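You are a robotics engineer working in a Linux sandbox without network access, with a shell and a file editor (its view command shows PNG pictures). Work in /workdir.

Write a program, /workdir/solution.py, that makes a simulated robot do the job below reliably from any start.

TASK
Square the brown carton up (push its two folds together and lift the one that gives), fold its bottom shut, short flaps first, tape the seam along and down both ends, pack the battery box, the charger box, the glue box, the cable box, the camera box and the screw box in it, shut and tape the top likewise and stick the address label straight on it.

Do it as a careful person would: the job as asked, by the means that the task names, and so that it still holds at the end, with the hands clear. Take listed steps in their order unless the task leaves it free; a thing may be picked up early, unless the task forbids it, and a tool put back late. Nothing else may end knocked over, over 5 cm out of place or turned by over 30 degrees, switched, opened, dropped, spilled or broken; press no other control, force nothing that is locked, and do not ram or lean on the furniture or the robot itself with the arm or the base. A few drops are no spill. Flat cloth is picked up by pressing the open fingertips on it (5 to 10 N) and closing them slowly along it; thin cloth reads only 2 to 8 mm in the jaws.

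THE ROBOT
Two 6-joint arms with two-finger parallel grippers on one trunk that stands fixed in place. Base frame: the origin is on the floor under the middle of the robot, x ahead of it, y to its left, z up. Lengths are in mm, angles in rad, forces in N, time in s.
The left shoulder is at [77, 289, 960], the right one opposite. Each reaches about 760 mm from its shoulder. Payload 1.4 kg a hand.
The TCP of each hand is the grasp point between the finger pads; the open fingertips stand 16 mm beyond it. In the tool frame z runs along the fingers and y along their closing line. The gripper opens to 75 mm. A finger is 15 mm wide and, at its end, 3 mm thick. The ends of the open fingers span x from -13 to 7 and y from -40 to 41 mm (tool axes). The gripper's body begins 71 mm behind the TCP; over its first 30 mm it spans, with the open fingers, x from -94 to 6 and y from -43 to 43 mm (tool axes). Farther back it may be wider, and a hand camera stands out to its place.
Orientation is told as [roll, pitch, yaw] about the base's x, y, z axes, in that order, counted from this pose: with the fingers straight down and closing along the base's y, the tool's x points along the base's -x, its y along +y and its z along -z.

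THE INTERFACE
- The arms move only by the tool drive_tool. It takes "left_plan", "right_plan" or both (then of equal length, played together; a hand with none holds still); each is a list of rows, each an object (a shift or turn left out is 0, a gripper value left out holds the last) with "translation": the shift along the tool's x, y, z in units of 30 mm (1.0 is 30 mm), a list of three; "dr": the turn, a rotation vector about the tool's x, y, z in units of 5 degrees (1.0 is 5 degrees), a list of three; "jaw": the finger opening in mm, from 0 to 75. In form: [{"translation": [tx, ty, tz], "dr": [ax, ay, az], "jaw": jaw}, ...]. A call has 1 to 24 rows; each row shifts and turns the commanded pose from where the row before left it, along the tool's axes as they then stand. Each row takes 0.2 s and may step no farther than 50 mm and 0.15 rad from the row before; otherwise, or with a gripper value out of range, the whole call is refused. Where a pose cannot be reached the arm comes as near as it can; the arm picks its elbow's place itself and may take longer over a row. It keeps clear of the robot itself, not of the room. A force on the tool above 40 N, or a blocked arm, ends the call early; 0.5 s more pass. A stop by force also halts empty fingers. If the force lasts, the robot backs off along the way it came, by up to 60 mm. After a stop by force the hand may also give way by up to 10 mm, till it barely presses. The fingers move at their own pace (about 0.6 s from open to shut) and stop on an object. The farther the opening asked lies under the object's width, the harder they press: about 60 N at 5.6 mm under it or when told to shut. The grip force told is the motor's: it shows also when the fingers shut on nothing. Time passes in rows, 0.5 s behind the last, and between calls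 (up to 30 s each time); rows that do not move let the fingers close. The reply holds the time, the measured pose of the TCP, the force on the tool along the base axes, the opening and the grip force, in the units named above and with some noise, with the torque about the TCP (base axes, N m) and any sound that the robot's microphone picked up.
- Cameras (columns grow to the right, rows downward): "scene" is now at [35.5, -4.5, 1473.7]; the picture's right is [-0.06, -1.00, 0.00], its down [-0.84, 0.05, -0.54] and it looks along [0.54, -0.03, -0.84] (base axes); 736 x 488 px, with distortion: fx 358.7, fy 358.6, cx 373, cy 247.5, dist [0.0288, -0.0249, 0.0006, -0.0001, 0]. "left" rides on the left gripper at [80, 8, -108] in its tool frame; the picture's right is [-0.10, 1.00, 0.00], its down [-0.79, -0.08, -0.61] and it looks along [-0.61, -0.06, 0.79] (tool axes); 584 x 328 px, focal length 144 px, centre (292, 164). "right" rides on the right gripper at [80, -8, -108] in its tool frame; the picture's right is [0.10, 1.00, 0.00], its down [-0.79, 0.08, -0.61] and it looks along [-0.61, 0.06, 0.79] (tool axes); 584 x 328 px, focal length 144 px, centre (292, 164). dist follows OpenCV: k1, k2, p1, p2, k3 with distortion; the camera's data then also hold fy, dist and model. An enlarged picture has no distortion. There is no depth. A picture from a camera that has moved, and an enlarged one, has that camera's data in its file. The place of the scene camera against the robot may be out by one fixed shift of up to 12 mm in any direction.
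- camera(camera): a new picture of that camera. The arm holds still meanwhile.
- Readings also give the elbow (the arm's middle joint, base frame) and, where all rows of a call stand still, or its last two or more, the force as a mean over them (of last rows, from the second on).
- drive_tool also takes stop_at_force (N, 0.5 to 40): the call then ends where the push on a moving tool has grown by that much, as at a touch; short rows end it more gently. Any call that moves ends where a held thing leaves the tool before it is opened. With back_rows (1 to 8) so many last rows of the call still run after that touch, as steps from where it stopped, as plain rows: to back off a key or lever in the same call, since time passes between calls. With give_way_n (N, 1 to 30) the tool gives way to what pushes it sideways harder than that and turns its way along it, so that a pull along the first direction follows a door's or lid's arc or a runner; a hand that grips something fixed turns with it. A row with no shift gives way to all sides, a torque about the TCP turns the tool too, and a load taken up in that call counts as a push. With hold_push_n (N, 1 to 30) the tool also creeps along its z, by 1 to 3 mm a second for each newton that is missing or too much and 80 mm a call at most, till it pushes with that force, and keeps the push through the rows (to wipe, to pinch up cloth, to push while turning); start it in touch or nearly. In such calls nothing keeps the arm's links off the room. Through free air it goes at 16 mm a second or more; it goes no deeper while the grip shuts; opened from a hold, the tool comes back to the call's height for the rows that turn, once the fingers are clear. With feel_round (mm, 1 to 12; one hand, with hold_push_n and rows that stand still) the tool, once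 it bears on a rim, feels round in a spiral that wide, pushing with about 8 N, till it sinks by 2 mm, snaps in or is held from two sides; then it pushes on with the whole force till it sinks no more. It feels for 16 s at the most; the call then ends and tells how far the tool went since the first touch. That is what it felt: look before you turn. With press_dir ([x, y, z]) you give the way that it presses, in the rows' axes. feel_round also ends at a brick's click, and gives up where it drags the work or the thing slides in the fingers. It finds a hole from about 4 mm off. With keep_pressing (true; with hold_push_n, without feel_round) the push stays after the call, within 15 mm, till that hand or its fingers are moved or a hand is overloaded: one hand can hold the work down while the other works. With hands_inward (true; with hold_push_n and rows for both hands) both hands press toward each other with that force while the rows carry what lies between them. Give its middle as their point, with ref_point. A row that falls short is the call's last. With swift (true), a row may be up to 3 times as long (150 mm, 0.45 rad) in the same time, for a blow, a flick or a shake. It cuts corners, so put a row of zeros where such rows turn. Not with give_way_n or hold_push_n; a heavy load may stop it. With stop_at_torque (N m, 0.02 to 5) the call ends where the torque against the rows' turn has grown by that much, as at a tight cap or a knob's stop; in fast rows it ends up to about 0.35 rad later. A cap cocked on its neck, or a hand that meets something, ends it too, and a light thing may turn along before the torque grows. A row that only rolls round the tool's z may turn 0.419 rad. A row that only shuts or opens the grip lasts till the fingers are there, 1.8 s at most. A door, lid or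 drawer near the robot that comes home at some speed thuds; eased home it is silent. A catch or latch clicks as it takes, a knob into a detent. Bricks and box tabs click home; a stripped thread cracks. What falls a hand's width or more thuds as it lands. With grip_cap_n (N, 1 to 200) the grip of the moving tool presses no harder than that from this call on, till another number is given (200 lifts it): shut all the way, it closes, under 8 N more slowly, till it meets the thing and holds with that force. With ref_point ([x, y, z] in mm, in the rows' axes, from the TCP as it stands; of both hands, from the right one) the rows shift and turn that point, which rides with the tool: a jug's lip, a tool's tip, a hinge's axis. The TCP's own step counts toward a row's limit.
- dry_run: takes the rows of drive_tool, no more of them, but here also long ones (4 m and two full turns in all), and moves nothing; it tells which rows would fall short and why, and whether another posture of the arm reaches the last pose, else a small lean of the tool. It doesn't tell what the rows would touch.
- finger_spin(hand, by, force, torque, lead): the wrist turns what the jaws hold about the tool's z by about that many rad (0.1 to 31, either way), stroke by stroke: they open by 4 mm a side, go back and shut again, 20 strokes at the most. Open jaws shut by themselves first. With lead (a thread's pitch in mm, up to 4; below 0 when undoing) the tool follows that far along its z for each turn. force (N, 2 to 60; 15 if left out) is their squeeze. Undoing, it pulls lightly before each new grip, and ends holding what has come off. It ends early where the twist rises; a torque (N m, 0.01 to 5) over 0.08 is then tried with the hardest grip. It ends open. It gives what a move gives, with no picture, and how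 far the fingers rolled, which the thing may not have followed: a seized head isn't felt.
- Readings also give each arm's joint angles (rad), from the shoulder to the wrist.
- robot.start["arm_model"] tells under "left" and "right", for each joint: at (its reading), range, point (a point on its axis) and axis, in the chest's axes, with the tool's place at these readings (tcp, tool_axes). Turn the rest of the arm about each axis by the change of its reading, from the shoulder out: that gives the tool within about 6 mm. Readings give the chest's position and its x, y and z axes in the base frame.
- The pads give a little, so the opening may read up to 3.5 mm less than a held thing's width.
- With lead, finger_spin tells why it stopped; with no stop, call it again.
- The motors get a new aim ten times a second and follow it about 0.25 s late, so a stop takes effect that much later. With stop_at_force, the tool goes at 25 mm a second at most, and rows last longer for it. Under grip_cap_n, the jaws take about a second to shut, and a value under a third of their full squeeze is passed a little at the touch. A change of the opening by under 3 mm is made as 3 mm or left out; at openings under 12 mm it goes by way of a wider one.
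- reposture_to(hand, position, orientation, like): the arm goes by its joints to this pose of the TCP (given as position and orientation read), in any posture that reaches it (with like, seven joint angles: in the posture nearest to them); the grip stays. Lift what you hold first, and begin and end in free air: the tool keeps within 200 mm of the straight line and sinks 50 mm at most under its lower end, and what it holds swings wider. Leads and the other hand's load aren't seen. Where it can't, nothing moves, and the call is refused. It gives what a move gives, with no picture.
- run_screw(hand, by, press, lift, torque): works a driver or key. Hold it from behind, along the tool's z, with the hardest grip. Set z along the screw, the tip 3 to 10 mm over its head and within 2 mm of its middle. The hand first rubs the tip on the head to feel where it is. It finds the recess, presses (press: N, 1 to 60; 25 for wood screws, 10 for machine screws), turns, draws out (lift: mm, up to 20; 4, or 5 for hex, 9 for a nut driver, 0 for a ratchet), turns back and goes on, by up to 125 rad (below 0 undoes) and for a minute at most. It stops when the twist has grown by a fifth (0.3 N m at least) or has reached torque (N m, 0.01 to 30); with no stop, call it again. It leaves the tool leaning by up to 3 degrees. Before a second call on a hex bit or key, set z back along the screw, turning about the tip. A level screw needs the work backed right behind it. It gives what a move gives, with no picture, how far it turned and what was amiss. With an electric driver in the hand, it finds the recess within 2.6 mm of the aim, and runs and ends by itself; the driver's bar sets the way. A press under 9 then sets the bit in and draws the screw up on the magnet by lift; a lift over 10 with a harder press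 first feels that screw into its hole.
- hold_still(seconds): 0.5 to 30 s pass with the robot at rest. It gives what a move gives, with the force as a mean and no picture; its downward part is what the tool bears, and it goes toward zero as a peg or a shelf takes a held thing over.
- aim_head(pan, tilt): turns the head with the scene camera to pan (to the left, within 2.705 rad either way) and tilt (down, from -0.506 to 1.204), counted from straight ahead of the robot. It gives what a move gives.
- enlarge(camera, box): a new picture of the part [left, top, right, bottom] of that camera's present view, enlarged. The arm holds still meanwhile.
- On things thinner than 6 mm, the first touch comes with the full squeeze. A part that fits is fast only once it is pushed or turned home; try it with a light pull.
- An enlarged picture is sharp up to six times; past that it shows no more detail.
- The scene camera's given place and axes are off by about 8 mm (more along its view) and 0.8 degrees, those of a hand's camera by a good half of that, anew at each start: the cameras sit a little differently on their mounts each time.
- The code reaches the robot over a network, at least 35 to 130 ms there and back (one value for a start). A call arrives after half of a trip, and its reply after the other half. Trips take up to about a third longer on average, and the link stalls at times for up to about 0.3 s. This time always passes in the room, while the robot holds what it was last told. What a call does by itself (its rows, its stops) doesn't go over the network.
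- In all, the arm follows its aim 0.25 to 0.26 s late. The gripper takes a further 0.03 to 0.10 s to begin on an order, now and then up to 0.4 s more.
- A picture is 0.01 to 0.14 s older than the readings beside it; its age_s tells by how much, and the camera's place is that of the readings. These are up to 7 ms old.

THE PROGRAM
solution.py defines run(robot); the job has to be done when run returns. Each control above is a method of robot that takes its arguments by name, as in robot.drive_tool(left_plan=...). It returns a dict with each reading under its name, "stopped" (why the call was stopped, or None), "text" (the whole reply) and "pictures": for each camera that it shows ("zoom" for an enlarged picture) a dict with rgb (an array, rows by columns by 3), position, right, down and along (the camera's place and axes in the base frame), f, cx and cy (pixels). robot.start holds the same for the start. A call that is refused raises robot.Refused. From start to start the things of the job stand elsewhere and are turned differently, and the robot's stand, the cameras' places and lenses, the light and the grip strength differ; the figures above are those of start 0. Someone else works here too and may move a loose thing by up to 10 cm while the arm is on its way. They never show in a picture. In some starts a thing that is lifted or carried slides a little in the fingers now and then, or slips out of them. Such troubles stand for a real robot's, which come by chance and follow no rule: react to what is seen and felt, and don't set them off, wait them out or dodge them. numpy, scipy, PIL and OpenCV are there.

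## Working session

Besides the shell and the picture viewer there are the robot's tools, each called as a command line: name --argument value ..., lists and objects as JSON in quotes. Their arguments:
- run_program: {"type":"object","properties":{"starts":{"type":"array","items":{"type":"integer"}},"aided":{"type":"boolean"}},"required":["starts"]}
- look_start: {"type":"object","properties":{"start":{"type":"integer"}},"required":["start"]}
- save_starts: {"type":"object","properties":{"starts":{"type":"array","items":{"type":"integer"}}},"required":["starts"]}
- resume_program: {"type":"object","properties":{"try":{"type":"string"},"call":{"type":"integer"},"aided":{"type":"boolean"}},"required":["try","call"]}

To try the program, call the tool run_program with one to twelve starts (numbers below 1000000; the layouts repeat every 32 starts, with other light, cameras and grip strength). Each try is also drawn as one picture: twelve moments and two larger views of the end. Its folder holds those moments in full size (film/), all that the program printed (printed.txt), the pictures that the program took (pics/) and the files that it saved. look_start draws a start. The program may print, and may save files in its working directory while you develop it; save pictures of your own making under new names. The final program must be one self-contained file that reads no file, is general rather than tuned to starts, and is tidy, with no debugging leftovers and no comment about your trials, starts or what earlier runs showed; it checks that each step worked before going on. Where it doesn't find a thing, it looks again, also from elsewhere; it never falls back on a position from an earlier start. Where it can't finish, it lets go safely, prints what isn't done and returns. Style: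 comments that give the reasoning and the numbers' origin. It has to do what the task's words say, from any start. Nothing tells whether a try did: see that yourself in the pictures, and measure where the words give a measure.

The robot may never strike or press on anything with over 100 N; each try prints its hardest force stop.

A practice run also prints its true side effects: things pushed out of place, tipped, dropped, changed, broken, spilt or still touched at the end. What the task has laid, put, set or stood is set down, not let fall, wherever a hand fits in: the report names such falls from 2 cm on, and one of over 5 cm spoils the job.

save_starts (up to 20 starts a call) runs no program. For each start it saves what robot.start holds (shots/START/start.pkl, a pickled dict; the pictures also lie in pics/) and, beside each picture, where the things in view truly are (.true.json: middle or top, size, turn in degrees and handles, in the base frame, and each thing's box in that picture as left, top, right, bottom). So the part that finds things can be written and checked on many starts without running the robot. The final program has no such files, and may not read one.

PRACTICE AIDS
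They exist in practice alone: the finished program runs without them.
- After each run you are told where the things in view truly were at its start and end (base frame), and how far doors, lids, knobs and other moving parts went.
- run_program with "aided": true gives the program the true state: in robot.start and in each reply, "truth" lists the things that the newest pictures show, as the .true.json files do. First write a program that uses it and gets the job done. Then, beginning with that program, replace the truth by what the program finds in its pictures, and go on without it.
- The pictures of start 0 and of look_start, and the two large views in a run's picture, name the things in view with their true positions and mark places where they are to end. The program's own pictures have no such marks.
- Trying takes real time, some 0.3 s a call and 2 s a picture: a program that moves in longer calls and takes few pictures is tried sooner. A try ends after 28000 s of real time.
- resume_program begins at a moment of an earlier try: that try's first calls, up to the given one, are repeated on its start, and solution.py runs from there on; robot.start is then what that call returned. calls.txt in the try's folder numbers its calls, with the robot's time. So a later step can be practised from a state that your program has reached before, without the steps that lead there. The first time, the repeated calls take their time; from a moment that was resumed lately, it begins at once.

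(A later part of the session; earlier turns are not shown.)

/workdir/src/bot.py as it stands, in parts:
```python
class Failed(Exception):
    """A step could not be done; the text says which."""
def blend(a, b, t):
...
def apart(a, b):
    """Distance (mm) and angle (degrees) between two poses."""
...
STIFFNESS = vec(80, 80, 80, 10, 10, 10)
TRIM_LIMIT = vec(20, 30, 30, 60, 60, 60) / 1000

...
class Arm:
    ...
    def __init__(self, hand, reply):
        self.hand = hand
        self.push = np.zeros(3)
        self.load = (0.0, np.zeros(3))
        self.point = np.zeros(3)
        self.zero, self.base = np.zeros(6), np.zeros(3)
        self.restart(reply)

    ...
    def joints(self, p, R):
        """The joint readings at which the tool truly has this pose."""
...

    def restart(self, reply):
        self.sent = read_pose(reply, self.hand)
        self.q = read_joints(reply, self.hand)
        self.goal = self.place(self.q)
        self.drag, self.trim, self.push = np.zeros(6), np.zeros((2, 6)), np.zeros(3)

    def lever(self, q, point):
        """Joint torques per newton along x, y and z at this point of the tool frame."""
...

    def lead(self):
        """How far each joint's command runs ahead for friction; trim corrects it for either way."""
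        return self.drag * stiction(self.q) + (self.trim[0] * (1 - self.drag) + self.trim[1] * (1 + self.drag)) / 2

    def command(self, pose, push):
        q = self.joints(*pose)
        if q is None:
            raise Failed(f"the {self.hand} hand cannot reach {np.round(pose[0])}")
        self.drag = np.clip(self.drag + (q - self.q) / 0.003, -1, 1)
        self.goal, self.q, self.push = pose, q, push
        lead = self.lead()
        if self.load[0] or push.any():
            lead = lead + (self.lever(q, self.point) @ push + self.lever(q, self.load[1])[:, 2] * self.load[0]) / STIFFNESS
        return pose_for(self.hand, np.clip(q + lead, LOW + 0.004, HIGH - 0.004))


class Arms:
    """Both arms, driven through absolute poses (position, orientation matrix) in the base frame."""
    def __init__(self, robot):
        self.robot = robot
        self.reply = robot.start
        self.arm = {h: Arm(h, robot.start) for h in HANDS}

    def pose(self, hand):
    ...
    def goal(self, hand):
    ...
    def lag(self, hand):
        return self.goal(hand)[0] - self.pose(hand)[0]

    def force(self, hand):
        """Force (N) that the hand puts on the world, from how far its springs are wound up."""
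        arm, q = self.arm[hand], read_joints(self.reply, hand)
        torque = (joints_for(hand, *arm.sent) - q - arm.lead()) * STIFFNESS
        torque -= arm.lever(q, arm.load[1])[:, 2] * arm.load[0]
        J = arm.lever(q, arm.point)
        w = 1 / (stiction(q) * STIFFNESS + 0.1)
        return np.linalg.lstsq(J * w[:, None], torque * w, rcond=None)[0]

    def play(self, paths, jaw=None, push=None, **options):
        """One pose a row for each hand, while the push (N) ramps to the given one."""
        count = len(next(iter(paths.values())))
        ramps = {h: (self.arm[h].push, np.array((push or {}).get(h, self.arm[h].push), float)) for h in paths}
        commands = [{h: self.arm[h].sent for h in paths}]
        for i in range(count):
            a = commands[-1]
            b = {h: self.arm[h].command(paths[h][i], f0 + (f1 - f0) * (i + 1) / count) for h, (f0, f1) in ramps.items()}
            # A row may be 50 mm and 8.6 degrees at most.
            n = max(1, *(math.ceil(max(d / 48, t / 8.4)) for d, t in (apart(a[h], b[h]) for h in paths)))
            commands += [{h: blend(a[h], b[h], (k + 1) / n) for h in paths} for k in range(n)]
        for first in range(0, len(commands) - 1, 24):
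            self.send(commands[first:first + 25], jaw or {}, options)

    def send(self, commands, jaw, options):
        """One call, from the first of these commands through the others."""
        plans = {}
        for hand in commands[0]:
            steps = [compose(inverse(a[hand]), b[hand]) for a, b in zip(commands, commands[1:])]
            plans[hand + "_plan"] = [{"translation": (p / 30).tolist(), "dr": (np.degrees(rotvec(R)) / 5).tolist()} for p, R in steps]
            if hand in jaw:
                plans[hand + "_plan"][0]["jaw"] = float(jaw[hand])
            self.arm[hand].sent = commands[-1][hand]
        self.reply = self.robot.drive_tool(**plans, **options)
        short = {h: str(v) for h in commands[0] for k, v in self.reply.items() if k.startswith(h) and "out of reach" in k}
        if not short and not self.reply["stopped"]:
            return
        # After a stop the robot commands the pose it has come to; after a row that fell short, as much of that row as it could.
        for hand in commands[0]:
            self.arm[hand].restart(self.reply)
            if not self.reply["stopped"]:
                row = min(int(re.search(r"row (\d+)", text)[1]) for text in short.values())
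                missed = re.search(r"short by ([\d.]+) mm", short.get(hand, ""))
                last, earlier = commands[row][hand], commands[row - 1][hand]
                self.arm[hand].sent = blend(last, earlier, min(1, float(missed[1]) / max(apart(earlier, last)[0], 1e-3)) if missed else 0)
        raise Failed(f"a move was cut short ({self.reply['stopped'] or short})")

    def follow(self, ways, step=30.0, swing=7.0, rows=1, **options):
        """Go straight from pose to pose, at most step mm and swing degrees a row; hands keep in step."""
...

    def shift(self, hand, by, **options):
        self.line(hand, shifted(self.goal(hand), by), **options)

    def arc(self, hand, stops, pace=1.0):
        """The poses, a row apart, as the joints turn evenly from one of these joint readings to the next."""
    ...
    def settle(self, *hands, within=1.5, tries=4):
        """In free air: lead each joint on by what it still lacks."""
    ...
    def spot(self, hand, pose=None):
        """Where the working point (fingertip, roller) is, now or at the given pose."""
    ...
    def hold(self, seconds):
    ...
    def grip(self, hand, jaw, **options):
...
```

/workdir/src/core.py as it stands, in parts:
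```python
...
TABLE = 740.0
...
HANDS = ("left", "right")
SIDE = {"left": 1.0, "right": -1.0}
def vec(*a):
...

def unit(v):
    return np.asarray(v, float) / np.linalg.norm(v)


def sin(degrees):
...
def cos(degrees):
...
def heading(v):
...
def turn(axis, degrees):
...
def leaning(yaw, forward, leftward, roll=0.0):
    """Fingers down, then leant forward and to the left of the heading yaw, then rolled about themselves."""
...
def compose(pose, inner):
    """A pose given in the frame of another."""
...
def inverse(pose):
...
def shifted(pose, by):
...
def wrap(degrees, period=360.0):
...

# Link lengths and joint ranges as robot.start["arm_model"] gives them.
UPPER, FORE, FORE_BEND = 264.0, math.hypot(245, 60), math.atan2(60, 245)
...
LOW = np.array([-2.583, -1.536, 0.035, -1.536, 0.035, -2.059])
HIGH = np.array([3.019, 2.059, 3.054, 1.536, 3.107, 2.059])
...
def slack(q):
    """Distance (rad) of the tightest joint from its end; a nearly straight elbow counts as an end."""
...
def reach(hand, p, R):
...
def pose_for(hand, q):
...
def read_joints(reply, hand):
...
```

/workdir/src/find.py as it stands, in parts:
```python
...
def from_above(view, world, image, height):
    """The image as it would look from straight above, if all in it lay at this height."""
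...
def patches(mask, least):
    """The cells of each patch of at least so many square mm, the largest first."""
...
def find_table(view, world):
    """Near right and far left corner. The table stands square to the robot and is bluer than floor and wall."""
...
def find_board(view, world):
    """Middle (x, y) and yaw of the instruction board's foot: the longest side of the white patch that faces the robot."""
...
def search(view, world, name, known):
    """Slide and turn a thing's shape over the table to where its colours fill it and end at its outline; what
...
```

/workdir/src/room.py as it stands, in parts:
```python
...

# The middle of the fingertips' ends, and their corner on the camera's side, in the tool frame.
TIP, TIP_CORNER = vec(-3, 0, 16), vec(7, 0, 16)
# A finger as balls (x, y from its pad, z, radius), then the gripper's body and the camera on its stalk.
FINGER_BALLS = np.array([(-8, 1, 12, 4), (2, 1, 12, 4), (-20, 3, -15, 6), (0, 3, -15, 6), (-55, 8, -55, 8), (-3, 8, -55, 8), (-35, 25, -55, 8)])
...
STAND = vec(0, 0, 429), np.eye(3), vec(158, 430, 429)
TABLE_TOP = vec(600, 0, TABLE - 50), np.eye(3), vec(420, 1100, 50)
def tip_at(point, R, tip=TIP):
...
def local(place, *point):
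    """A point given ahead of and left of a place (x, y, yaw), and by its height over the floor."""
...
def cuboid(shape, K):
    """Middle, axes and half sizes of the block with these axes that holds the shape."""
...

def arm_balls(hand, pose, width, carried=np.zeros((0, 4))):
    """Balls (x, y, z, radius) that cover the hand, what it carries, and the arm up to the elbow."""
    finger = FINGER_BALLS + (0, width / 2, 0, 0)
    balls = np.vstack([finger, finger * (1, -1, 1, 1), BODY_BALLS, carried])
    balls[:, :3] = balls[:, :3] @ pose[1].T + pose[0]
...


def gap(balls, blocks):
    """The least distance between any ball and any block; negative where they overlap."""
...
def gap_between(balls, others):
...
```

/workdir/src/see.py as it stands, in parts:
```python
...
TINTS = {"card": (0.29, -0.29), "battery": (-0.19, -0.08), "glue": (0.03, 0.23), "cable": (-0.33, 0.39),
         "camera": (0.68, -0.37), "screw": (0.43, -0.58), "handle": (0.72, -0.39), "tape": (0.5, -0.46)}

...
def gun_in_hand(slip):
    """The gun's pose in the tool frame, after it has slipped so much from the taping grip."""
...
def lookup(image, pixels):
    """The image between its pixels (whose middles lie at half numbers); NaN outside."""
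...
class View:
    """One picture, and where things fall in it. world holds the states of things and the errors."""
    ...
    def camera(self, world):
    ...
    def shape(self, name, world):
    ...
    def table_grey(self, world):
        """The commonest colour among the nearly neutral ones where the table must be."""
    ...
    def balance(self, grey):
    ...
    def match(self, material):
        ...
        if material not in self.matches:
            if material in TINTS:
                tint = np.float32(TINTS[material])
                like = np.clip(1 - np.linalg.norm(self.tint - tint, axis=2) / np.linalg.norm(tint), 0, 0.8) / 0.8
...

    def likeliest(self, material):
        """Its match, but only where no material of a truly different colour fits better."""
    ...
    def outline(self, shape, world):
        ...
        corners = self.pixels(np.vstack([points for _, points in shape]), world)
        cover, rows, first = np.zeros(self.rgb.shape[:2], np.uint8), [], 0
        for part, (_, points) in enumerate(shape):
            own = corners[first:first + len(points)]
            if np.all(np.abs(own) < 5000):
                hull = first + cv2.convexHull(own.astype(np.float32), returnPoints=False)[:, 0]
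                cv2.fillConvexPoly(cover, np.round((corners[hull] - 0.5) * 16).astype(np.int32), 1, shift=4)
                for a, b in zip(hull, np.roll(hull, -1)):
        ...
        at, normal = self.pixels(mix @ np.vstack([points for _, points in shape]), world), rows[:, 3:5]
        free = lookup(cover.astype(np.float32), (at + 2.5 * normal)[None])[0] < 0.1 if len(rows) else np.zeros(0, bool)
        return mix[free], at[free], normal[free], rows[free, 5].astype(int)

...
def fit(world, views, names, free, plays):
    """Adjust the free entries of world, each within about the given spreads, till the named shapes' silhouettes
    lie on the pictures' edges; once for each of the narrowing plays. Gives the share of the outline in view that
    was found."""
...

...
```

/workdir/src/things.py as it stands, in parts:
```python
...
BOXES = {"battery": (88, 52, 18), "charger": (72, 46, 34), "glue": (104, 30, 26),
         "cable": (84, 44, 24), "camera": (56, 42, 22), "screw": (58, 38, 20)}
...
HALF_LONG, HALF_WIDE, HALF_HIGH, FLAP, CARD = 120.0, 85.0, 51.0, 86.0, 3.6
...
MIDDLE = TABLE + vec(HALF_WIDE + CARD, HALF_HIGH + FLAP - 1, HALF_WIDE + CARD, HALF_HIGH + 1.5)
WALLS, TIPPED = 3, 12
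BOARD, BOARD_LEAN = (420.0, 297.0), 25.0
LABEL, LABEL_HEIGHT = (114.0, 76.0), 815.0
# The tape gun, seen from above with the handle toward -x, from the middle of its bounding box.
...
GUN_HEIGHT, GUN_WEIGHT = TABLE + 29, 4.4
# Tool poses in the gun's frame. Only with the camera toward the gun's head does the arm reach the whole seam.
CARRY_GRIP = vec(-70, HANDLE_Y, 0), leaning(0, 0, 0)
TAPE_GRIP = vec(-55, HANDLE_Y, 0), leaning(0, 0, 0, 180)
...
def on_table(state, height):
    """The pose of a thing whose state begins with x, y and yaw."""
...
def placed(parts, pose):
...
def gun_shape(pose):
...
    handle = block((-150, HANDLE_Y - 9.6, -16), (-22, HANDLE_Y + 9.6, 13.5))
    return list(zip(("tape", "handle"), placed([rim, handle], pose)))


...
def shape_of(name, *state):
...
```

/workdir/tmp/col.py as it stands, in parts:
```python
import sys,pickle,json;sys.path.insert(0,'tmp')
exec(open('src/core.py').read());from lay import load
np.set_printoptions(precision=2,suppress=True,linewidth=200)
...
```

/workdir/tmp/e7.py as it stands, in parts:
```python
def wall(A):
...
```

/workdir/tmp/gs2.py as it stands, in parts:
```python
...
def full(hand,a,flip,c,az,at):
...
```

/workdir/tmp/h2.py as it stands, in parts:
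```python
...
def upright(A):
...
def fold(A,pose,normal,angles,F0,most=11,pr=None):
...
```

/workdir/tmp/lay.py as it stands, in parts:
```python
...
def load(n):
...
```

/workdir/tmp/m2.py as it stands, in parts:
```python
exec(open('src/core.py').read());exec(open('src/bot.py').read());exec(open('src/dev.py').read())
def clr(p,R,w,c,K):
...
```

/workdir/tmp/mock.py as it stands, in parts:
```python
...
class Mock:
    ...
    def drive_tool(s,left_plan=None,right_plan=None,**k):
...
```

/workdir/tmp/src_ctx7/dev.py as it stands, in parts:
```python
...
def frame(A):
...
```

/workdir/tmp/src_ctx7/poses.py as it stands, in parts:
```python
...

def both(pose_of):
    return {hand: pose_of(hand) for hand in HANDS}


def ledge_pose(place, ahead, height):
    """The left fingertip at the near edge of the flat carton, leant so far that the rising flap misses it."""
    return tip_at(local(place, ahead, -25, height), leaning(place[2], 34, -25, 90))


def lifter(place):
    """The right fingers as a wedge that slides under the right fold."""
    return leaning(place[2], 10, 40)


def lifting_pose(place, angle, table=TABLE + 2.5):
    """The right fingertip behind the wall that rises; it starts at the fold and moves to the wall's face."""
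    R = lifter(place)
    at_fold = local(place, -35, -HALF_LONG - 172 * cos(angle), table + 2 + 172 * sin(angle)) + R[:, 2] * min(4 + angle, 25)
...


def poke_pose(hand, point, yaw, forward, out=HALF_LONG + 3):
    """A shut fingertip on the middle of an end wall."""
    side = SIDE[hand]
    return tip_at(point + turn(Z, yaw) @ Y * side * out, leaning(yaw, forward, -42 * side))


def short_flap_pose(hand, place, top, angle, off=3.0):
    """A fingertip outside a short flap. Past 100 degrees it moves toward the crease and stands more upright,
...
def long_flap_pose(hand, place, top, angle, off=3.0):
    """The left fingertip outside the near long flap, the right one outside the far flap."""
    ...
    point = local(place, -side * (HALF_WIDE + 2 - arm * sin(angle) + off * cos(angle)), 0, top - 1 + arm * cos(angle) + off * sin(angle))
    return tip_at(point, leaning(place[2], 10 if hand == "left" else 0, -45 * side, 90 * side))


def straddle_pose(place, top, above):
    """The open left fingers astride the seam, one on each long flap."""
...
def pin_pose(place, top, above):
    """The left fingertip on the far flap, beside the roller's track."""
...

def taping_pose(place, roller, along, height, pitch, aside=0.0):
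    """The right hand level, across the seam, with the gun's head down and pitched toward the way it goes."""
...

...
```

```bash
cd /workdir && python3 - <<'E'
s=open('src/bot.py').read()
s=s.replace('''        self.point = np.zeros(3)
        self.zero, self.base''','''        self.point, self.carried = TIP, np.zeros((0, 4))
        self.zero, self.base''')
s=s.replace('''    def restart(self, reply):''','''    def calibrate(self, error):
        self.zero, self.base = np.radians(error[:6]), error[6:].copy()
        self.goal = self.place(self.q)

    def restart(self, reply):''')
s=s.replace('''    def lead(self):''','''    def bend(self, q, push):
        """How far each joint's spring is wound up by the load and by a push at the working point."""
        if not self.load[0] and not np.any(push):
            return np.zeros(6)
        return (self.lever(q, self.point) @ push + self.lever(q, self.load[1])[:, 2] * self.load[0]) / STIFFNESS

    def lead(self):''')
s=s.replace('''        lead = self.lead()
        if self.load[0] or push.any():
            lead = lead + (self.lever(q, self.point) @ push + self.lever(q, self.load[1])[:, 2] * self.load[0]) / STIFFNESS
        return pose_for(self.hand, np.clip(q + lead, LOW + 0.004, HIGH - 0.004))''','''        return pose_for(self.hand, np.clip(q + self.lead() + self.bend(q, push), LOW + 0.004, HIGH - 0.004))''')
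a=s.index("    def force(");b=s.index("    def play(")
s=s[:a]+s[b:]
s=s.replace('''        return self.goal(hand)[0] - self.pose(hand)[0]
''','''        """How far the working point is short of its goal."""
        return self.spot(hand, self.goal(hand)) - self.spot(hand)
''')
s=s.replace('''    def shift(self, hand''','''    def together(self, pose_of, push_of=None, **options):
        """Both hands go straight to their poses; pose and push are functions of the hand."""
        self.follow(both(lambda hand: [pose_of(hand)]), push=push_of and both(push_of), **options)

    def shift(self, hand''')
s=s.replace('''        self.reply = self.robot.drive_tool(**plans, **options)
''','''        self.reply = self.robot.drive_tool(**plans, **options)
        self.heard += " ".join(str(value) for key, value in self.reply.items() if "sound" in key or "heard" in key)
''').replace("        self.reply = robot.start\n","        self.reply, self.heard = robot.start, \"\"\n")
open('src/bot.py','w').write(s)
s=open('src/core.py').read()
s=s.replace('''def unit(v):''','''def both(of_hand):
    return {hand: of_hand(hand) for hand in HANDS}


def unit(v):''').replace("# Link lengths","# The middle of the fingertips' ends, and their corner on the camera's side, in the tool frame.\nTIP, TIP_CORNER = vec(-3, 0, 16), vec(7, 0, 16)\n# Link lengths")
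open('src/core.py','w').write(s)
s=open('src/room.py').read()
s=s.replace("# The middle of the fingertips' ends, and their corner on the camera's side, in the tool frame.\nTIP, TIP_CORNER = vec(-3, 0, 16), vec(7, 0, 16)\n","")
s+='''

def footprint(place, ahead, left):
    """Balls just over the table that fill these two ranges, ahead of and left of a place."""
    spans = [np.linspace(low + 10, high - 10, int((high - low) / 22) + 1) for low, high in (ahead, left)]
    points = np.array([(a, b, TABLE + 12) for a in spans[0] for b in spans[1]])
    return np.column_stack([points @ turn(Z, place[2]).T + vec(*place[:2], 0), np.full(len(points), 10.0)])


def best_of(options, rating):
    """The first option that is rated 1 or more, else the best one; and its rating."""
    best = (None, -math.inf)
    for option in options:
        mark = rating(option)
        if mark > best[1]:
            best = option, mark
        if mark >= 1:
            break
    return best


def places_near(place, xs, ys, yaws):
    """A grid of places, those nearest to the given one first; a degree counts like 3 mm."""
    return sorted((vec(*option) for option in itertools.product(xs, ys, yaws)), key=lambda option: distance(option, place))


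def distance(a, b):
    return math.hypot(a[0] - b[0], a[1] - b[1], 3 * wrap(a[2] - b[2]))
'''
open('src/room.py','w').write(s)
s=open('src/poses.py').read()
s=s.replace('''def both(pose_of):
    return {hand: pose_of(hand) for hand in HANDS}


''','')
s=s.replace('''    """The left fingertip at the near edge of the flat carton, leant so far that the rising flap misses it."""
    return tip_at(local(place, ahead, -25, height), leaning(place[2], 34, -25, 90))


def lifter(place):
    """The right fingers as a wedge that slides under the right fold."""
    return leaning(place[2], 10, 40)
''','''    """The left fingertip's corner at the near edge of the flat carton, leant so far that the rising flap misses
    it; leant more to the right where the carton is hard to reach."""
    return tip_at(local(place, ahead, -16, height), leaning(place[2], 34, -np.clip(25 - (place[1] + 150) / 4, 25, 45), 90), TIP_CORNER)
''').replace('''    """The right fingertip behind the wall that rises; it starts at the fold and moves to the wall's face."""
    R = lifter(place)''','''    """The right fingers as a wedge under the right fold; as that rises they move to the face of its wall."""
    R = leaning(place[2], 10, 40)''').replace('''def poke_pose(hand, point, yaw, forward, out=HALF_LONG + 3):
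    """A shut fingertip on the middle of an end wall."""
    side = SIDE[hand]
    return tip_at(point + turn(Z, yaw) @ Y * side * out, leaning(yaw, forward, -42 * side))''','''def poke_pose(hand, stop, lean, off=0.0):
    """A shut fingertip on an end wall. A stop is the point between the fingertips, the carton's yaw and how far it
    has been tipped; the lean is forward and inward."""
    (point, yaw, tipped), side = stop, SIDE[hand]
    return tip_at(point + turn(Z, yaw) @ Y * side * (HALF_LONG + 3 + off), leaning(yaw, lean[0] - tipped, -lean[1] * side))''').replace('10 if hand == "left" else 0','10 if hand == "left" else 6')
open('src/poses.py','w').write(s)
E
cat > src/scene.py <<'E'


# ---------------------------------------------------------------- what is where

# Here the arms are out of the scene camera's way.
REST = both(lambda hand: (vec(150, 540 * SIDE[hand], 1000), leaning(60 * SIDE[hand], 0, 0)))
# Pan and tilt of the head: the first shows the whole table, the others are for a second look.
HEAD = ((-0.15, 1.0), (0.2, 1.0), (-0.5, 0.95))
# Fingertip places and leanings from which the left hand looks at the table (mirrored for the right one).
# They turn every joint far enough to tell its zero from the others'.
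SURVEY = (((330, 260, 900), (-20, 0, 0, 0)), ((400, 130, 880), (-30, 5, 0, -70)), ((400, 60, 900), (-35, 10, 0, 70)),
          ((430, -20, 900), (-45, 25, 25, 0)), ((350, 120, 900), (-30, 10, -35, 20)), ((450, 60, 930), (-40, 65, 0, 90)),
          ((280, 120, 900), (-45, -12, 0, -30)), ((400, 80, 900), (0, 20, -42, 0)))
# A thing counts as seen when this share of its outline lies on edges of the right colour.
SEEN = 0.5


class Scene:
    """What is known about the things on the table, and moves that keep clear of them."""

    def __init__(self, robot, arms):
        self.robot, self.arms, self.grey = robot, arms, {}
        self.world = {key: np.zeros(len(spread)) for key, spread in ERRORS.items()}
        self.world.update({name: np.zeros(3) for name in ("gun", *BOXES)}, slip=np.zeros(6),
                          label=vec(0, 0, 0, LABEL_HEIGHT), carton=vec(0, 0, 0, 2, *[0] * 9))
        self.on_table, self.feeder, self.overview = set(), None, None

    def look(self, camera, box=None):
        if box is None:
            picture = self.robot.camera(camera=camera)["pictures"][camera]
        else:
            picture = self.robot.enlarge(camera=camera, box=box)["pictures"]["zoom"]
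        view = View(picture, camera, self.arms.reply)
        # The cameras keep their exposure, so the table's grey is measured once.
        if camera not in self.grey:
            self.grey[camera] = view.table_grey(self.world)
        view.balance(self.grey[camera])
        return view

    def look_closer(self, *names):
        """An enlarged scene picture of these things, with 20 px to spare around them."""
        self.overview.q = both(lambda hand: read_joints(self.arms.reply, hand))
        corners = np.vstack([points for name in names for _, points in self.overview.shape(name, self.world)])
        pixels, size = self.overview.pixels(corners, self.world), vec(*self.overview.light.shape[::-1])
        half = size / 2 * np.clip(((np.ptp(pixels, axis=0) + 40) / size).max(), 0.2, 1)
        middle = np.clip((pixels.min(0) + pixels.max(0)) / 2, half, size - half)
        return self.look("scene", [int(edge) for edge in (*(middle - half), *(middle + half))])

    def aim(self, pan, tilt):
        self.robot.aim_head(pan=pan, tilt=tilt)
        self.overview = self.look("scene")

    def locate(self, name, views, spread=(15, 15, 8), play=25):
        """Correct a thing's state from these views. False, with the state as it was, if it is not there."""
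        before = self.world[name]
        if fit(self.world, views, [name], {name: spread}, (play, 10, 4)) > SEEN:
            return True
        self.world[name] = before
        return False

    def find(self, name, fresh=True):
        """Seek a flat thing on the whole table, if need be with the head turned elsewhere."""
        try:
            for k, aim in enumerate(HEAD):
                if fresh or k:
                    self.aim(*aim)
                place, score = search(self.overview, self.world, name, (self.on_table | {"board"}) - {name})
                self.world[name] = np.r_[place, self.world[name][3:]]
                if score > 0.3 and self.locate(name, [self.look_closer(name) if fresh or k else self.overview], (25, 25, 12), 40):
                    self.on_table.add(name)
                    return
        finally:
            if k:
                self.aim(*HEAD[0])
        raise Failed(f"the {name} is not in sight")

    def turn_right_way_round(self, view):
        """The flat carton's upper layer has a dark slot 170 mm from its left fold and 240 from its right one."""
        state = self.world["carton"]

        def darkness(y):
            line = [[local(state, x, y + across, TABLE + 13) for across in range(-9, 10)] for x in (-120, -100, -80, 80, 100, 120)]
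            return -np.nanmean(np.min(lookup(view.light, view.pixels(np.array(line), self.world)), axis=1))

        if darkness(-HALF_LONG) > darkness(HALF_LONG - 2 * HALF_WIDE):
            self.world["carton"] = np.r_[local(state, 0, -2 * HALF_WIDE, 0)[:2], wrap(state[2] + 180), state[3:]]

    def survey(self):
        """Find everything, then let both hands look at it: one fit of all the pictures gives the things' places
        together with the errors of the cameras and the arms."""
        world, marks = self.world, ["carton", *BOXES]
        self.rest()
        self.aim(*HEAD[0])
        world["table"] = find_table(self.overview, world)
        world["board"] = find_board(self.overview, world)
        for name in ("gun", "carton", "label", *BOXES):
            self.find(name, fresh=False)
        self.feeder = world["label"][:3]
        views = [self.look_closer("carton", "gun"), self.look_closer("label", *BOXES)]
        self.turn_right_way_round(views[0])
        for hand in HANDS:
            own, mirror = [], vec(SIDE[hand], 1, SIDE[hand], SIDE[hand])
            for (x, y, z), lean in SURVEY:
                self.go(hand, tip_at(vec(x, y if hand == "left" else -y - 80, z), leaning(*mirror * lean)))
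                own.append(self.look(hand))
            self.rest(hand)
            fit(world, own, marks + ["fingers"], {key: ERRORS[key] for key in (hand, hand + " camera")}, (40, 20, 10))
            views += own
        if fit(world, views, marks + ["fingers"], {**ERRORS, **dict.fromkeys(marks, (30, 30, 10))}, (8, 5, 3)) < 0.6:
            raise Failed("the cameras do not agree on where the things are")
        for hand in HANDS:
            self.arms.arm[hand].calibrate(world[hand])
        world["table"], world["board"] = find_table(self.overview, world), find_board(self.overview, world)
        if not (self.locate("gun", views[:1]) and self.locate("label", views[1:2])):
            raise Failed("the tape gun or the label is not where it was first seen")
        self.feeder = world["label"][:3]

    def fixtures(self):
        """The blocks that stay: the board, made thick, and the feeder with the label that juts from it."""
        if self.feeder is None:
            return []
        middle, K, half = cuboid(shape_of("board", *self.world["board"]), turn(Z, self.world["board"][2]) @ turn(Y, BOARD_LEAN))
        return [(middle + 40 * K[:, 0], K, half + 40 * X), (local(self.feeder, 14, 0, TABLE + 38), turn(Z, self.feeder[2]), vec(72, 60, 38))]

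    def block_of(self, name, state=None):
        state = self.world[name] if state is None else state
        if name in BOXES:
            return (*on_table(state, TABLE + BOXES[name][2] / 2), vec(*BOXES[name]) / 2)
        if name == "gun":
            return (*on_table(state, GUN_HEIGHT), vec(155, 64, 29))
        return cuboid(shape_of(name, *state), turn(Z, state[2]))

    def blocks(self, *but):
        return self.fixtures() + [self.block_of(name) for name in self.on_table - {"label", *but}]

    def room(self, hand, pose, blocks, push=(0, 0, 0), jaw=0.0, carried=None):
        """1 or more where a pose is well within reach and clear of the blocks, below 0 where it cannot be taken.
        The robot tests its stand against the command, which lies beyond the pose by the bend of the joints."""
        arm = self.arms.arm[hand]
        q = arm.joints(*pose)
        if slack(q) < 0:
            return slack(q) / 0.1
        q = q + arm.bend(q, vec(*push))
        return min(slack(q) / 0.1, gap(arm_balls(hand, pose_for(hand, q), jaw), [STAND]) / 12,
                   gap(arm_balls(hand, pose, jaw, arm.carried if carried is None else carried), blocks) / 12)

    def go(self, hand, pose, jaw=None, but=()):
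        """A free move: straight in the joints if that is clear, else raised, else drawn in toward the shoulder."""
        arms, arm = self.arms, self.arms.arm[hand]
        start, end, drawn_in = arm.q, arm.joints(*pose), arm.joints(*REST[hand])
        if slack(end) < 0:
            raise Failed(f"the {hand} hand cannot reach {np.round(pose[0])}")
        other = HANDS[hand == "left"]
        other_arm = arm_balls(other, arms.goal(other), arms.width(other), arms.arm[other].carried)
        blocks, width = self.blocks(*but) + [STAND, TABLE_TOP], max(arms.width(hand), jaw or 0)
        pace = 0.6 if len(arm.carried) else 1.0

        def raised(q, by):
            return np.clip(q + vec(0, -by, 0, by, 0, 0), np.minimum(q, LOW + 0.05), np.maximum(q, HIGH - 0.05))

        def rating(route):
            path = [arm.goal] + arms.arc(hand, route, 0.6)
            gaps = np.array([min(gap(balls, blocks), gap_between(balls, other_arm) - 20)
                             for balls in (arm_balls(hand, step, width, arm.carried) for step in path)])
            # 20 mm are wanted, except near an end that has less itself.
            steps = np.arange(len(path))
            return 1.2 + (gaps - np.minimum(20, np.minimum(gaps[0] + 4 * steps, gaps[-1] + 4 * steps[::-1]))).min() / 10

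        routes = [[start, end]] + [[start, raised(start, a), raised(end, b), end]
                                   for a, b in ((0, 0.15), (0.15, 0), (0.15, 0.15), (0, 0.3), (0.3, 0), (0.3, 0.3), (0.5, 0.5))]
        routes += [[start, raised(start, a), np.r_[start[0], drawn_in[1:]], np.r_[end[0], drawn_in[1:]], raised(end, a), end] for a in (0.2, 0.4)]
        route, mark = best_of(routes, rating)
        if mark < -1.5:
            raise Failed(f"the {hand} hand has no clear way to {np.round(pose[0])}")
        arm.trim[:] = 0
        arms.play({hand: arms.arc(hand, route, pace)}, jaw=None if jaw is None else {hand: jaw}, push={hand: np.zeros(3)})

    def rest(self, *hands):
        for hand in hands or HANDS:
            if apart(self.arms.goal(hand), REST[hand])[0] > 30 or self.arms.width(hand) > 5:
                self.go(hand, REST[hand], jaw=0)

    def see_carton(self, *others):
        """Look at the standing carton. If it is not as expected, seek it at the middle of the brown patch, turned
        either way, and also in the other given states."""
        state = self.world["carton"]
        spread = (15, 15, 8, 6, *np.where(state[4:12] == 90, 3, 12))
        if self.locate("carton", [self.look_closer("carton")], spread):
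            return
        self.aim(*HEAD[0])
        brown = patches(from_above(self.overview, self.world, self.overview.likeliest("card"), TABLE + 90) > 0.5, 150 ** 2)
        found = []
        for guess, turned in itertools.product((state, *others) if brown else (), range(-45, 46, 15)):
            trial = {**self.world, "carton": np.r_[brown[0].mean(0), guess[2] + turned, guess[3:]]}
            found.append((fit(trial, [self.overview], ["carton"], {"carton": (50, 50, 12, 25, *spread[4:])}, (60, 25, 10, 4)), trial["carton"]))
        self.world["carton"] = max(found, key=lambda pair: pair[0], default=(0, state))[1]
        if not self.locate("carton", [self.look_closer("carton")], spread):
            self.world["carton"] = state
            raise Failed("the carton is not in sight as it should be")
E
```

```text
(no output)
```

```bash
cd /workdir && python3 - <<'E'
s=open('src/things.py').read()
s=s.replace('''    rim = np.array([ROLL + vec(ROLL_RADIUS * cos(a), ROLL_RADIUS * sin(a), z) for a in range(0, 360, 12) for z in (-24.5, 24.5)])
''','''    ring = np.array([(cos(a), sin(a), 0) for a in range(0, 360, 12)])
    roll, hub = np.vstack([ROLL + ROLL_RADIUS * ring + z * Z for z in (-24.5, 24.5)]), ROLL + HUB_RADIUS * ring + 24.5 * Z
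''').replace('zip(("tape", "handle"), placed([rim, handle], pose))','zip(("tape", "red", "red"), placed([roll, hub, handle], pose))')
s=s.replace("ROLL, ROLL_RADIUS, ROLLER, ROLLER_RADIUS, HANDLE_Y = vec(36.5, 10, 0), 53.5, vec(142.5, -49, 0), 12.0, -17.0","ROLL, ROLL_RADIUS, HUB_RADIUS, ROLLER, HANDLE_Y = vec(36.5, 10, 0), 53.5, 37.0, vec(142.5, -49, 0), -17.0")
open('src/things.py','w').write(s)
s=open('src/see.py').read()
s=s.replace('"handle": (0.72, -0.39)','"red": (0.72, -0.39)')
s=s.replace('''            if material in TINTS:
                tint = np.float32(TINTS[material])''','''            if material == "red":
                # Red and blue together are short of green: that tells the gun's hub from its orange roll.
                like = np.clip((self.tint.sum(2) - 0.07) / 0.2, 0, 1) * (self.tint[..., 0] > 0.2)
            elif material in TINTS:
                tint = np.float32(TINTS[material])''')
s=s.replace('''        cover, rows, first = np.zeros(self.rgb.shape[:2], np.uint8), [], 0
        for part, (_, points) in enumerate(shape):''','''        cover, rows, first = np.zeros(self.rgb.shape[:2], np.uint8), [], 0
        materials = [material for material, _ in shape]
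        for part, (material, points) in enumerate(shape):''')
s=s.replace("astype(np.int32), 1, shift=4)","astype(np.int32), 1 + materials.index(material), shift=4)")
s=s.replace('''        free = lookup(cover.astype(np.float32), (at + 2.5 * normal)[None])[0] < 0.1 if len(rows) else np.zeros(0, bool)
        return mix[free], at[free], normal[free], rows[free, 5].astype(int)''','''        part = rows[:, 5].astype(int)
        outside = lookup(cover.astype(np.float32), (at + 2.5 * normal)[None])[0] if len(rows) else np.zeros(0)
        free = np.abs(outside - [1 + materials.index(materials[k]) for k in part]) > 0.9
        return mix[free], at[free], normal[free], part[free]''')
open('src/see.py','w').write(s)
s=open('src/poses.py').read()
a=s.index("def taping_pose")
s=s[:a]+'''def taping_pose(place, held, along, height, pitch, aside=0.0):
    """The right hand level, across the seam, with the gun's head down and pitched toward the way it goes. The
    place given is the roller's; held is the gun's pose in the tool frame."""
    gun = tip_at(local(place, aside, along, height), leaning(place[2], 90, 0, pitch) @ TAPE_GRIP[1].T, ROLLER)
    return compose(gun, inverse(held))


def gun_balls(held):
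    balls = np.array([(*ROLL, 56), (*ROLLER, 14), (*(ROLL + ROLLER) / 2, 30), (-135, HANDLE_Y, 0, 18)])
    return np.column_stack([balls[:, :3] @ held[1].T + held[0], balls[:, 3]])


def box_balls(name, held):
    length, width, height = BOXES[name]
    points = np.array([(x * (length - height) / 2, y * (width - height) / 2, height / 2) for x in (-1, 0, 1) for y in (-1, 1)])
    return np.column_stack([points @ held[1].T + held[0], np.full(6, height / 2)])


def frame_of(name, state):
    return on_table(state, GUN_HEIGHT if name == "gun" else TABLE)


def grasps_for(name, upright=False):
    """Tool poses in a thing's own frame, the plainest first. For packing only upright ones will do; they hold a
    box 8 mm off its middle, so that it lies in the middle of the carton when the hand does."""
    if name == "gun":
        return [TAPE_GRIP] + [(CARRY_GRIP[0], leaning(0, forward, 0)) for forward in (0, 15, 30, 40) if not upright]
    length, _, height = BOXES[name]
    leans = [(0, 0), (5, 0), (-5, 0)] if upright else [(f * s, side) for side in (0, 9, -9) for f in range(0, 51, 10) for s in (1, -1)]
    yaws = (0, 180) if upright or length > 60 else (0, 180, 90, 270)
    return [tip_at(turn(Z, yaw) @ vec(8 * upright, 0, max(height - 15, 5 + 10 * abs(sin(forward)))), leaning(yaw, forward, side))
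            for forward, side in leans for yaw in yaws]


def width_in(name, grasp):
    """How wide the thing is between the fingers."""
    return 21.0 if name == "gun" else BOXES[name][1 if abs(grasp[1][1, 1]) > 0.7 else 0]


# Where each box goes: how far ahead of the carton's middle, on which other box, and how far the hand leans for it
# to get its bulk past the wall. The ends stay free for the short flaps to swing in.
LANES = {"battery": (-3, (), 0), "charger": (54, (), 22), "glue": (-55, (), -18),
         "cable": (-3, ("battery",), 0), "camera": (50, ("charger",), 18), "screw": (-3, ("battery", "cable"), 0)}


def packing_pose(place, name, grasp):
    """The left hand lengthwise in the carton, camera to the left: only so does it fit in."""
    ahead, under, lean = LANES[name]
    height = TABLE + 2 * CARD + sum(BOXES[other][2] for other in under) + BOXES[name][1] / 2 * abs(sin(lean))
    K = turn(Z, place[2]) @ turn(Y, -lean) @ turn(Z, 90 if grasp[1][0, 0] > 0 else -90)
    return compose((local(place, ahead, 0, height), K), grasp)


def entry_pose(place, lean):
    """A held box just over the open top flaps."""
    return tip_at(local(place, 0, -12, MIDDLE[3] + HALF_HIGH + FLAP + 42), leaning(place[2], lean * 2 / 3, -lean, 90))


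def label_pose(place, along, height, roll):
    """The left fingers 35 degrees under level, one over and one under the label."""
    return tip_at(local(place, along, 0, height), leaning(place[2], 55, 0, roll))


def poke_point(place, tipped, offset):
    """The point between the fingertips: so far from the walls' middle toward the top flaps."""
    return local(place, 0, 0, MIDDLE[tipped]) + turn(Z, place[2]) @ turn(Y, 90 * tipped) @ X * offset


def moving_way(start, end, tipped):
    """Stops that lift the carton just off the table, held over its centre of mass, and set it down elsewhere."""
    a, b = (poke_point(place, tipped, (0, -10, 0, 18)[tipped]) for place in (start, end))
    return [(a, start[2], 0)] + [(a + (b - a) * t + 7 * Z, start[2] + (end[2] - start[2]) * t, 0) for t in (0, 0.25, 0.5, 0.75, 1)] + [(b, end[2], 0)]


def tipping_way(start, end, tipped):
    """Stops that turn the carton a quarter round its centre of mass, its lowest edge 20 mm over the table."""
    offset = 13 if tipped else 0
    a, b = poke_point(start, tipped, offset), poke_point(end, tipped + 1, offset)
    way = [(a, start[2], 0)]
    for angle in range(0, 91, 15):
        point = a + (b - a) * angle / 90
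        point[2] = TABLE + 20 + (a[2] - TABLE) * cos(angle) + (b[2] - TABLE) * sin(angle)
        way.append((point, start[2] + (end[2] - start[2]) * angle / 90, angle))
    return way + [(b - Z, end[2], 90)]


def flat_between(a, b, t):
    """The flat carton part of the way from one place to another, turning about its own middle."""
    start, end = local(a, 0, -HALF_WIDE, 0), local(b, 0, -HALF_WIDE, 0)
    yaw = a[2] + wrap(b[2] - a[2]) * t
    return vec(*local((*(start + (end - start) * t)[:2], yaw), 0, HALF_WIDE, 0)[:2], yaw)


def flat_footprint(place, left=HALF_LONG):
    return footprint(place, (-HALF_HIGH - FLAP, HALF_HIGH + FLAP), (-HALF_LONG - 2 * HALF_WIDE, left))
'''
open('src/poses.py','w').write(s)
E
cat > src/plan.py <<'E'


# ---------------------------------------------------------------- where to work

LEDGE_PUSH = vec(2, 0, -10)
# Both arms reach a seam only when it runs slantwise, from far right to near left.
TAPING_YAW = 42.0
# Height of the shut flaps when the carton is upside down, and when it is upright.
TOP = {tipped: MIDDLE[tipped] + HALF_HIGH + 3 for tipped in (1, 3)}


class Plan:
    """The work places. Each is the one nearest to a handy spot at which all the poses of its step are in reach and
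    clear of the fixtures. keep_out is the space that the steps need, as balls; loose things must leave it."""

    def __init__(self, scene):
        self.scene, self.near = scene, scene.world["table"][0][0]
        self.fixtures, self.keep_out = scene.fixtures(), np.zeros((0, 4))
        flat, handy = scene.world["carton"][:3], vec(np.clip(self.near + 110, 400, 430), -50, 0)
        xs, ys = range(340, 461, 15), range(-5, -171, -15)
        self.tipping = self.choose(places_near(handy, xs, ys, [0]), self.tipping_needs)
        self.taping = self.choose(places_near(handy + (0, -30, TAPING_YAW), xs, ys, [TAPING_YAW]), self.taping_needs)
        self.packing = self.choose([self.tipping] + places_near(self.tipping, xs, ys, [0]), self.packing_needs)
        options = places_near(flat, range(425, 561, 15), range(-60, -261, -20), (-8, 0, 8, 16))
        self.squaring = self.choose([flat] * (abs(flat[2]) < 20) + options, self.squaring_needs)
        self.drag_stops = self.drag_route(flat)

    def choose(self, places, needs):
        def rating(place):
            covered, support, poses = needs(place)
            mark = min(gap(covered, self.fixtures) / 12, (place[0] - self.near - support) / 15)
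            for hand, pose, push, carried in poses:
                if mark < rating.best:
                    break
                mark = min(mark, self.scene.room(hand, pose, self.fixtures, push, carried=carried))
            rating.best = max(rating.best, mark)
            return mark

        rating.best = -math.inf
        place, _ = best_of(places, rating)
        covered, _, poses = needs(place)
        self.keep_out = np.vstack([self.keep_out, covered, *(arm_balls(hand, pose, 0, carried) for hand, pose, _, carried in poses)])
        self.keep_out = self.keep_out[self.keep_out[:, 2] - self.keep_out[:, 3] < TABLE + 75]
        return place

    def pokes(self, way, blocks):
        """For each hand the lean with which it can follow these stops, and the worse of the two ratings."""
        tips = way[-1][2] > 0
        leans = [(forward, inward) for inward in (42, 50, 58) for forward in ((70, 64, 76, 58) if tips else (40, 55, 25, 10))]

        def rating(hand, lean):
            mark = math.inf
            for stop, off in ((way[0], 40), (way[-1], 40), (way[0], 0), (way[len(way) // 2], 0), (way[-1], 0)):
                push = turn(Z, stop[1]) @ Y * -SIDE[hand] * (0 if off else 10)
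                mark = min(mark, self.scene.room(hand, poke_pose(hand, stop, lean, off), blocks, push))
                if mark < -1:
                    break
            return mark

        found = both(lambda hand: best_of(leans, functools.partial(rating, hand)))
        return both(lambda hand: found[hand][0]), min(mark for _, mark in found.values())

    def poking(self, way):
        leans, _ = self.pokes(way, self.fixtures)
        for hand, stop, off in itertools.product(HANDS, (way[0], way[-1]), (0, 40)):
            yield hand, poke_pose(hand, stop, leans[hand], off), turn(Z, stop[1]) @ Y * -SIDE[hand] * (0 if off else 10), EMPTY

    @staticmethod
    def folding(place, top):
        for hand in HANDS:
            for angle, off in ((0, 18), (90, 3)):
                yield hand, short_flap_pose(hand, place, top, angle, off), (0, 0, 0), EMPTY
                yield hand, long_flap_pose(hand, place, top, angle, off), (0, 0, 0), EMPTY

    def squaring_needs(self, place):
        """What the carton covers, how far the place must be from the table's edge, and the poses."""
        def poses():
            yield "left", ledge_pose(place, -150, TABLE), (0, 0, -3), EMPTY
            yield "left", ledge_pose(place, -129, TABLE + CARD), LEDGE_PUSH, EMPTY
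            for angle in (0, 30, 148):
                yield "right", lifting_pose(place, angle), (0, 0, 0), EMPTY
            yield "right", shifted(lifting_pose(place, 0), -20 * Y), (0, 0, 0), EMPTY
            yield from self.poking(moving_way(place, self.tipping, 0))
        return flat_footprint(place, HALF_LONG + 70), 150, poses()

    def tipping_needs(self, place):
        def poses():
            yield from self.folding(place, TOP[1])
            for tipped in (0, 1):
                yield from self.poking(tipping_way(place, place, tipped))
        return footprint(place, (-148, 148), (-126, 126)), 50, poses()

    def taping_needs(self, place):
        held = gun_in_hand(np.zeros(6))

        def poses():
            for tipped, top in TOP.items():
                for along, up, pitch in ((-165, -55, 25), (-130, 12, 25), (135, 10, -55), (135, -52, -58), (170, -52, -50), (170, 50, -40)):
                    yield "right", taping_pose(place, held, along, top + up, pitch), (0, 0, 0), gun_balls(held)
                yield "left", straddle_pose(place, top, 0), (0, 0, -11), EMPTY
                yield "left", pin_pose(place, top, 0), (0, 0, -11), EMPTY
                yield from self.poking(moving_way(self.tipping, place, tipped))
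        return np.vstack([footprint((*place[:2], yaw), (-92, 92), (-126, 140)) for yaw in (0, place[2] / 2, place[2])]), 65, poses()

    def packing_needs(self, place):
        def poses():
            yield from self.folding(place, TOP[3])
            yield "left", entry_pose(place, 24), (0, 0, 0), EMPTY
            for name in BOXES:
                yield "left", packing_pose(place, name, grasps_for(name, upright=True)[0]), (0, 0, 0), EMPTY
        return footprint(place, (-92, 92), (-126, 126)), 40, poses()

    def drag_route(self, start):
        """Where the flat carton is dragged to: straight to the squaring place, or by way of one other."""
        end, blocks = self.squaring, self.fixtures + [STAND]
        if distance(start, end) < 1:
            return []
        least = min(10, *(gap(flat_footprint(place), blocks) for place in (start, end)))

        def swept(stops):
            return [flat_between(a, b, t) for a, b in zip([start] + stops, stops) for t in np.linspace(0, 1, 2 + int(distance(a, b) / 30))]

        def rating(stops):
            return min(min(1.3 + (gap(flat_footprint(place), blocks) - least) / 10, (local(place, 0, -HALF_WIDE, 0)[0] - self.near - 80) / 15)
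                       for place in swept(stops))

        halfway = flat_between(start, end, 0.5)
        detours = places_near(halfway, halfway[0] + np.arange(-90, 31, 30), halfway[1] + np.arange(-120, 61, 30), (start[2], halfway[2], end[2]))
        stops, _ = best_of([[end]] + [[via, end] for via in detours], rating)
        self.keep_out = np.vstack([self.keep_out, *map(flat_footprint, swept(stops))])
        return stops

    def grasp_room(self, name, state, grasp, blocks):
        """The rating of a grasp on a thing at this place, with the fingers open, and of the pose above it."""
        hand, pose = hand_for(name), compose(frame_of(name, state), grasp)
        jaw = width_in(name, grasp) + 14
        mark = self.scene.room(hand, pose, blocks, jaw=jaw, carried=EMPTY)
        return mark if mark < -1 else min(mark, self.scene.room(hand, shifted(pose, 55 * Z), blocks, jaw=jaw, carried=EMPTY))

    def out_of_the_way(self, name, state):
        """The rating of a place for a box or the gun: outside the work, and handy when its turn comes."""
        mark = gap(self.keep_out, [self.scene.block_of(name, state)]) / 8
        if mark < 0:
            return mark - 2
        standing = (*on_table(self.packing, TABLE + 95), vec(HALF_WIDE + 8, HALF_LONG + 8, 95))
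        blocks = self.scene.blocks(name, "carton") + [standing]
        return min(mark, 0.5 + best_of(grasps_for(name, upright=True), lambda grasp: self.grasp_room(name, state, grasp, blocks))[1])

    def parking(self, name, grasp):
        """The best place for a thing that will be held with this grasp, and its rating."""
        (near, right), (_, left) = self.scene.world["table"]
        state, others = self.scene.world[name], self.scene.blocks(name)
        if name == "gun":
            options = places_near(state, np.arange(near + 60, 600, 25), np.arange(max(right + 110, -760), -380, 25), range(20, 71, 10))
        else:
            # Filling up from the near left corner leaves the most room for the rest.
            corner = vec(near, min(left, 480), 0)
            options = places_near(corner, np.arange(near + 35, 560, 15), np.arange(corner[1] - 30, 0, -15), [0])
            options = [option + (0, 0, yaw) for option in options for yaw in (0, 180, -90, 90, -45, 135)]

        def rating(option):
            middle, K, half = self.scene.block_of(name, option)
            extent = np.abs(K) @ half
            mark = 1.0 if name == "gun" else min(option[0] - extent[0] - near, left - option[1] - extent[1]) / 8
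            if mark >= 0:
                mark = min(mark, (gap(footprint(option, (-half[0], half[0]), (-half[1], half[1])), others) - 12) / 10)
            if mark >= 0:
                mark = min(mark, self.grasp_room(name, option, grasp, others))
            return mark - 5 if mark < 0 else min(mark, self.out_of_the_way(name, option))

        return best_of(options, rating)
E
cat > src/job.py <<'E'


# ---------------------------------------------------------------- the job

class Job:
    def __init__(self, robot):
        self.robot, self.arms = robot, Arms(robot)
        self.scene = Scene(robot, self.arms)
        self.world, self.plan = self.scene.world, None
        self.held, self.packed, self.gun_home = {}, set(), None

    @property
    def carton(self):
        return self.world["carton"]

    @property
    def tipped(self):
        return round(self.carton[TIPPED])

    def expect(self, entries, values):
        """Note what a move should have done to the carton, so that the next look seeks it there."""
        state = self.carton.copy()
        state[entries] = values
        self.world["carton"] = state

    def flaps(self, short):
        """The entries of the state for the short or the long flaps that are uppermost."""
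        return np.array([0, 2]) + (4 if self.tipped == 1 else 8) + (0 if short else 1)

    def check_carton(self, *others):
        self.scene.rest(*(hand for hand in HANDS if hand not in self.held))
        self.scene.see_carton(*others)

    # ---- taking and putting

    def holds(self, hand):
        """Whether the hand still has its load; a lost one is forgotten."""
        if hand in self.held and self.held[hand][0] != "label" and self.arms.width(hand) < 10:
            print(f"the {self.held[hand][0]} has slipped out")
            self.forget(hand)
        return hand in self.held

    def forget(self, hand):
        arm = self.arms.arm[hand]
        arm.load, arm.point, arm.carried = (0.0, np.zeros(3)), TIP, EMPTY
        self.held.pop(hand, None)

    def note_grip(self, hand, name, grasp):
        arm, held = self.arms.arm[hand], inverse(grasp)
        self.held[hand] = name, grasp
        self.scene.on_table.discard(name)
        if name == "gun":
            arm.load, arm.carried = (GUN_WEIGHT, held[0] + held[1] @ GUN_BALANCE), gun_balls(held)
        else:
            arm.carried = box_balls(name, held)

    def best_grasp(self, name, grasps):
        blocks = self.scene.blocks(name)
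        return best_of(grasps, lambda grasp: self.plan.grasp_room(name, self.world[name], grasp, blocks))

    def take(self, name, grasp):
        """Pick a thing up. False if it has been moved, so that the grasp must be chosen anew."""
        arms, scene, hand = self.arms, self.scene, hand_for(name)
        planned, width = compose(frame_of(name, self.world[name]), grasp), width_in(name, grasp)
        jaw = best_of((width + 24, width + 14), lambda jaw: 2 * scene.room(hand, planned, scene.blocks(name), jaw=jaw))[0]
        scene.go(hand, shifted(planned, 55 * Z), jaw=min(jaw, 75))
        if not scene.locate(name, [scene.look(hand)], play=15):
            scene.rest(hand)
            scene.find(name)
            return False
        pose = compose(frame_of(name, self.world[name]), grasp)
        if np.any(np.array(apart(pose, planned)) > (12, 8)):
            return False
        arms.line(hand, shifted(pose, 28 * Z), step=15)
        arms.settle(hand, tries=3)
        arms.line(hand, pose, step=8)
        arms.settle(hand, within=2, tries=1)
        arms.grip(hand, 0, grip_cap_n=200 if name == "gun" else 40)
        if not 10 < arms.grip(hand, 0) < width + 8:
            arms.grip(hand, min(jaw, 75))
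            arms.shift(hand, 55 * Z, step=15)
            raise Failed(f"the fingers did not close on the {name}")
        self.note_grip(hand, name, grasp)
        arms.shift(hand, 55 * Z, step=12)
        return self.holds(hand)

    def lower(self, hand, pose):
        """The last 10 mm and 2 more, so that the load stands before the fingers open."""
        arms = self.arms
        arms.line(hand, shifted(pose, 10 * Z), step=12)
        arms.settle(hand, within=2, tries=2)
        arms.line(hand, shifted(pose, -2 * Z), step=4)
        if not self.holds(hand):
            raise Failed("the load was lost on the way")
        self.forget(hand)

    def put(self, hand, place):
        name, grasp = self.held[hand]
        pose = compose(frame_of(name, place), grasp)
        self.scene.go(hand, shifted(pose, 55 * Z))
        self.lower(hand, pose)
        self.arms.grip(hand, min(self.arms.width(hand) + 16, 75), grip_cap_n=200)
        self.world[name] = np.array(place[:3])
        self.scene.on_table.add(name)
        self.arms.shift(hand, 55 * Z, step=15)
        self.scene.locate(name, [self.scene.look(hand)], play=15)

    def refind(self, name):
        """Seek a thing that is neither in a hand nor known to be on the table."""
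        if name not in self.scene.on_table and not self.holds(hand_for(name)):
            self.scene.rest()
            self.scene.find(name)

    def park(self, name):
        """Move a box or the gun out of the way of the work, to where it can be taken upright."""
        hand = hand_for(name)
        for _ in range(4):
            self.refind(name)
            if self.holds(hand):
                break
            grasps, blocks = grasps_for(name), self.scene.blocks(name)
            marks = [min(self.plan.grasp_room(name, self.world[name], grasp, blocks), 0.6) for grasp in grasps]
            likely = [grasps[k] for k in np.argsort(np.negative(marks), kind="stable")[:4] if marks[k] > -0.5]
            if not likely:
                raise Failed(f"the {name} lies out of reach")
            self.take(name, best_of(likely, lambda grasp: 0.5 + self.plan.parking(name, grasp)[1])[0])
        else:
            raise Failed(f"the {name} could not be picked up")
        self.put(hand, self.plan.parking(*self.held[hand])[0])

    def fetch(self, name):
        """Take a box or the gun with the upright grasp that its use needs."""
        for _ in range(5):
            self.refind(name)
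            if self.holds(hand_for(name)):
                return
            grasp, mark = self.best_grasp(name, grasps_for(name, upright=True))
            if mark < 0.1:
                self.park(name)
            else:
                self.take(name, grasp)
        raise Failed(f"the {name} could not be picked up")

    # ---- getting ready

    def look_round(self):
        self.scene.survey()
        self.plan, self.gun_home = Plan(self.scene), self.world["gun"].copy()

    def make_room(self):
        """Things in the way go first, the leftmost before the others; those that are only hemmed in may be free then."""
        for hand, (name, _) in list(self.held.items()):
            self.park(name)
        for limit in (-1.9, 0.6):
            for name in sorted(("gun", *BOXES), key=lambda name: -self.world[name][1]):
                self.refind(name)
                if self.plan.out_of_the_way(name, self.world[name]) < limit:
                    self.park(name)

    def see_flat(self):
        self.scene.rest()
        if not self.scene.locate("carton", [self.scene.look_closer("carton")], play=40):
            self.scene.find("carton")
            self.scene.turn_right_way_round(self.scene.look_closer("carton"))

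    def slide_flat(self, end):
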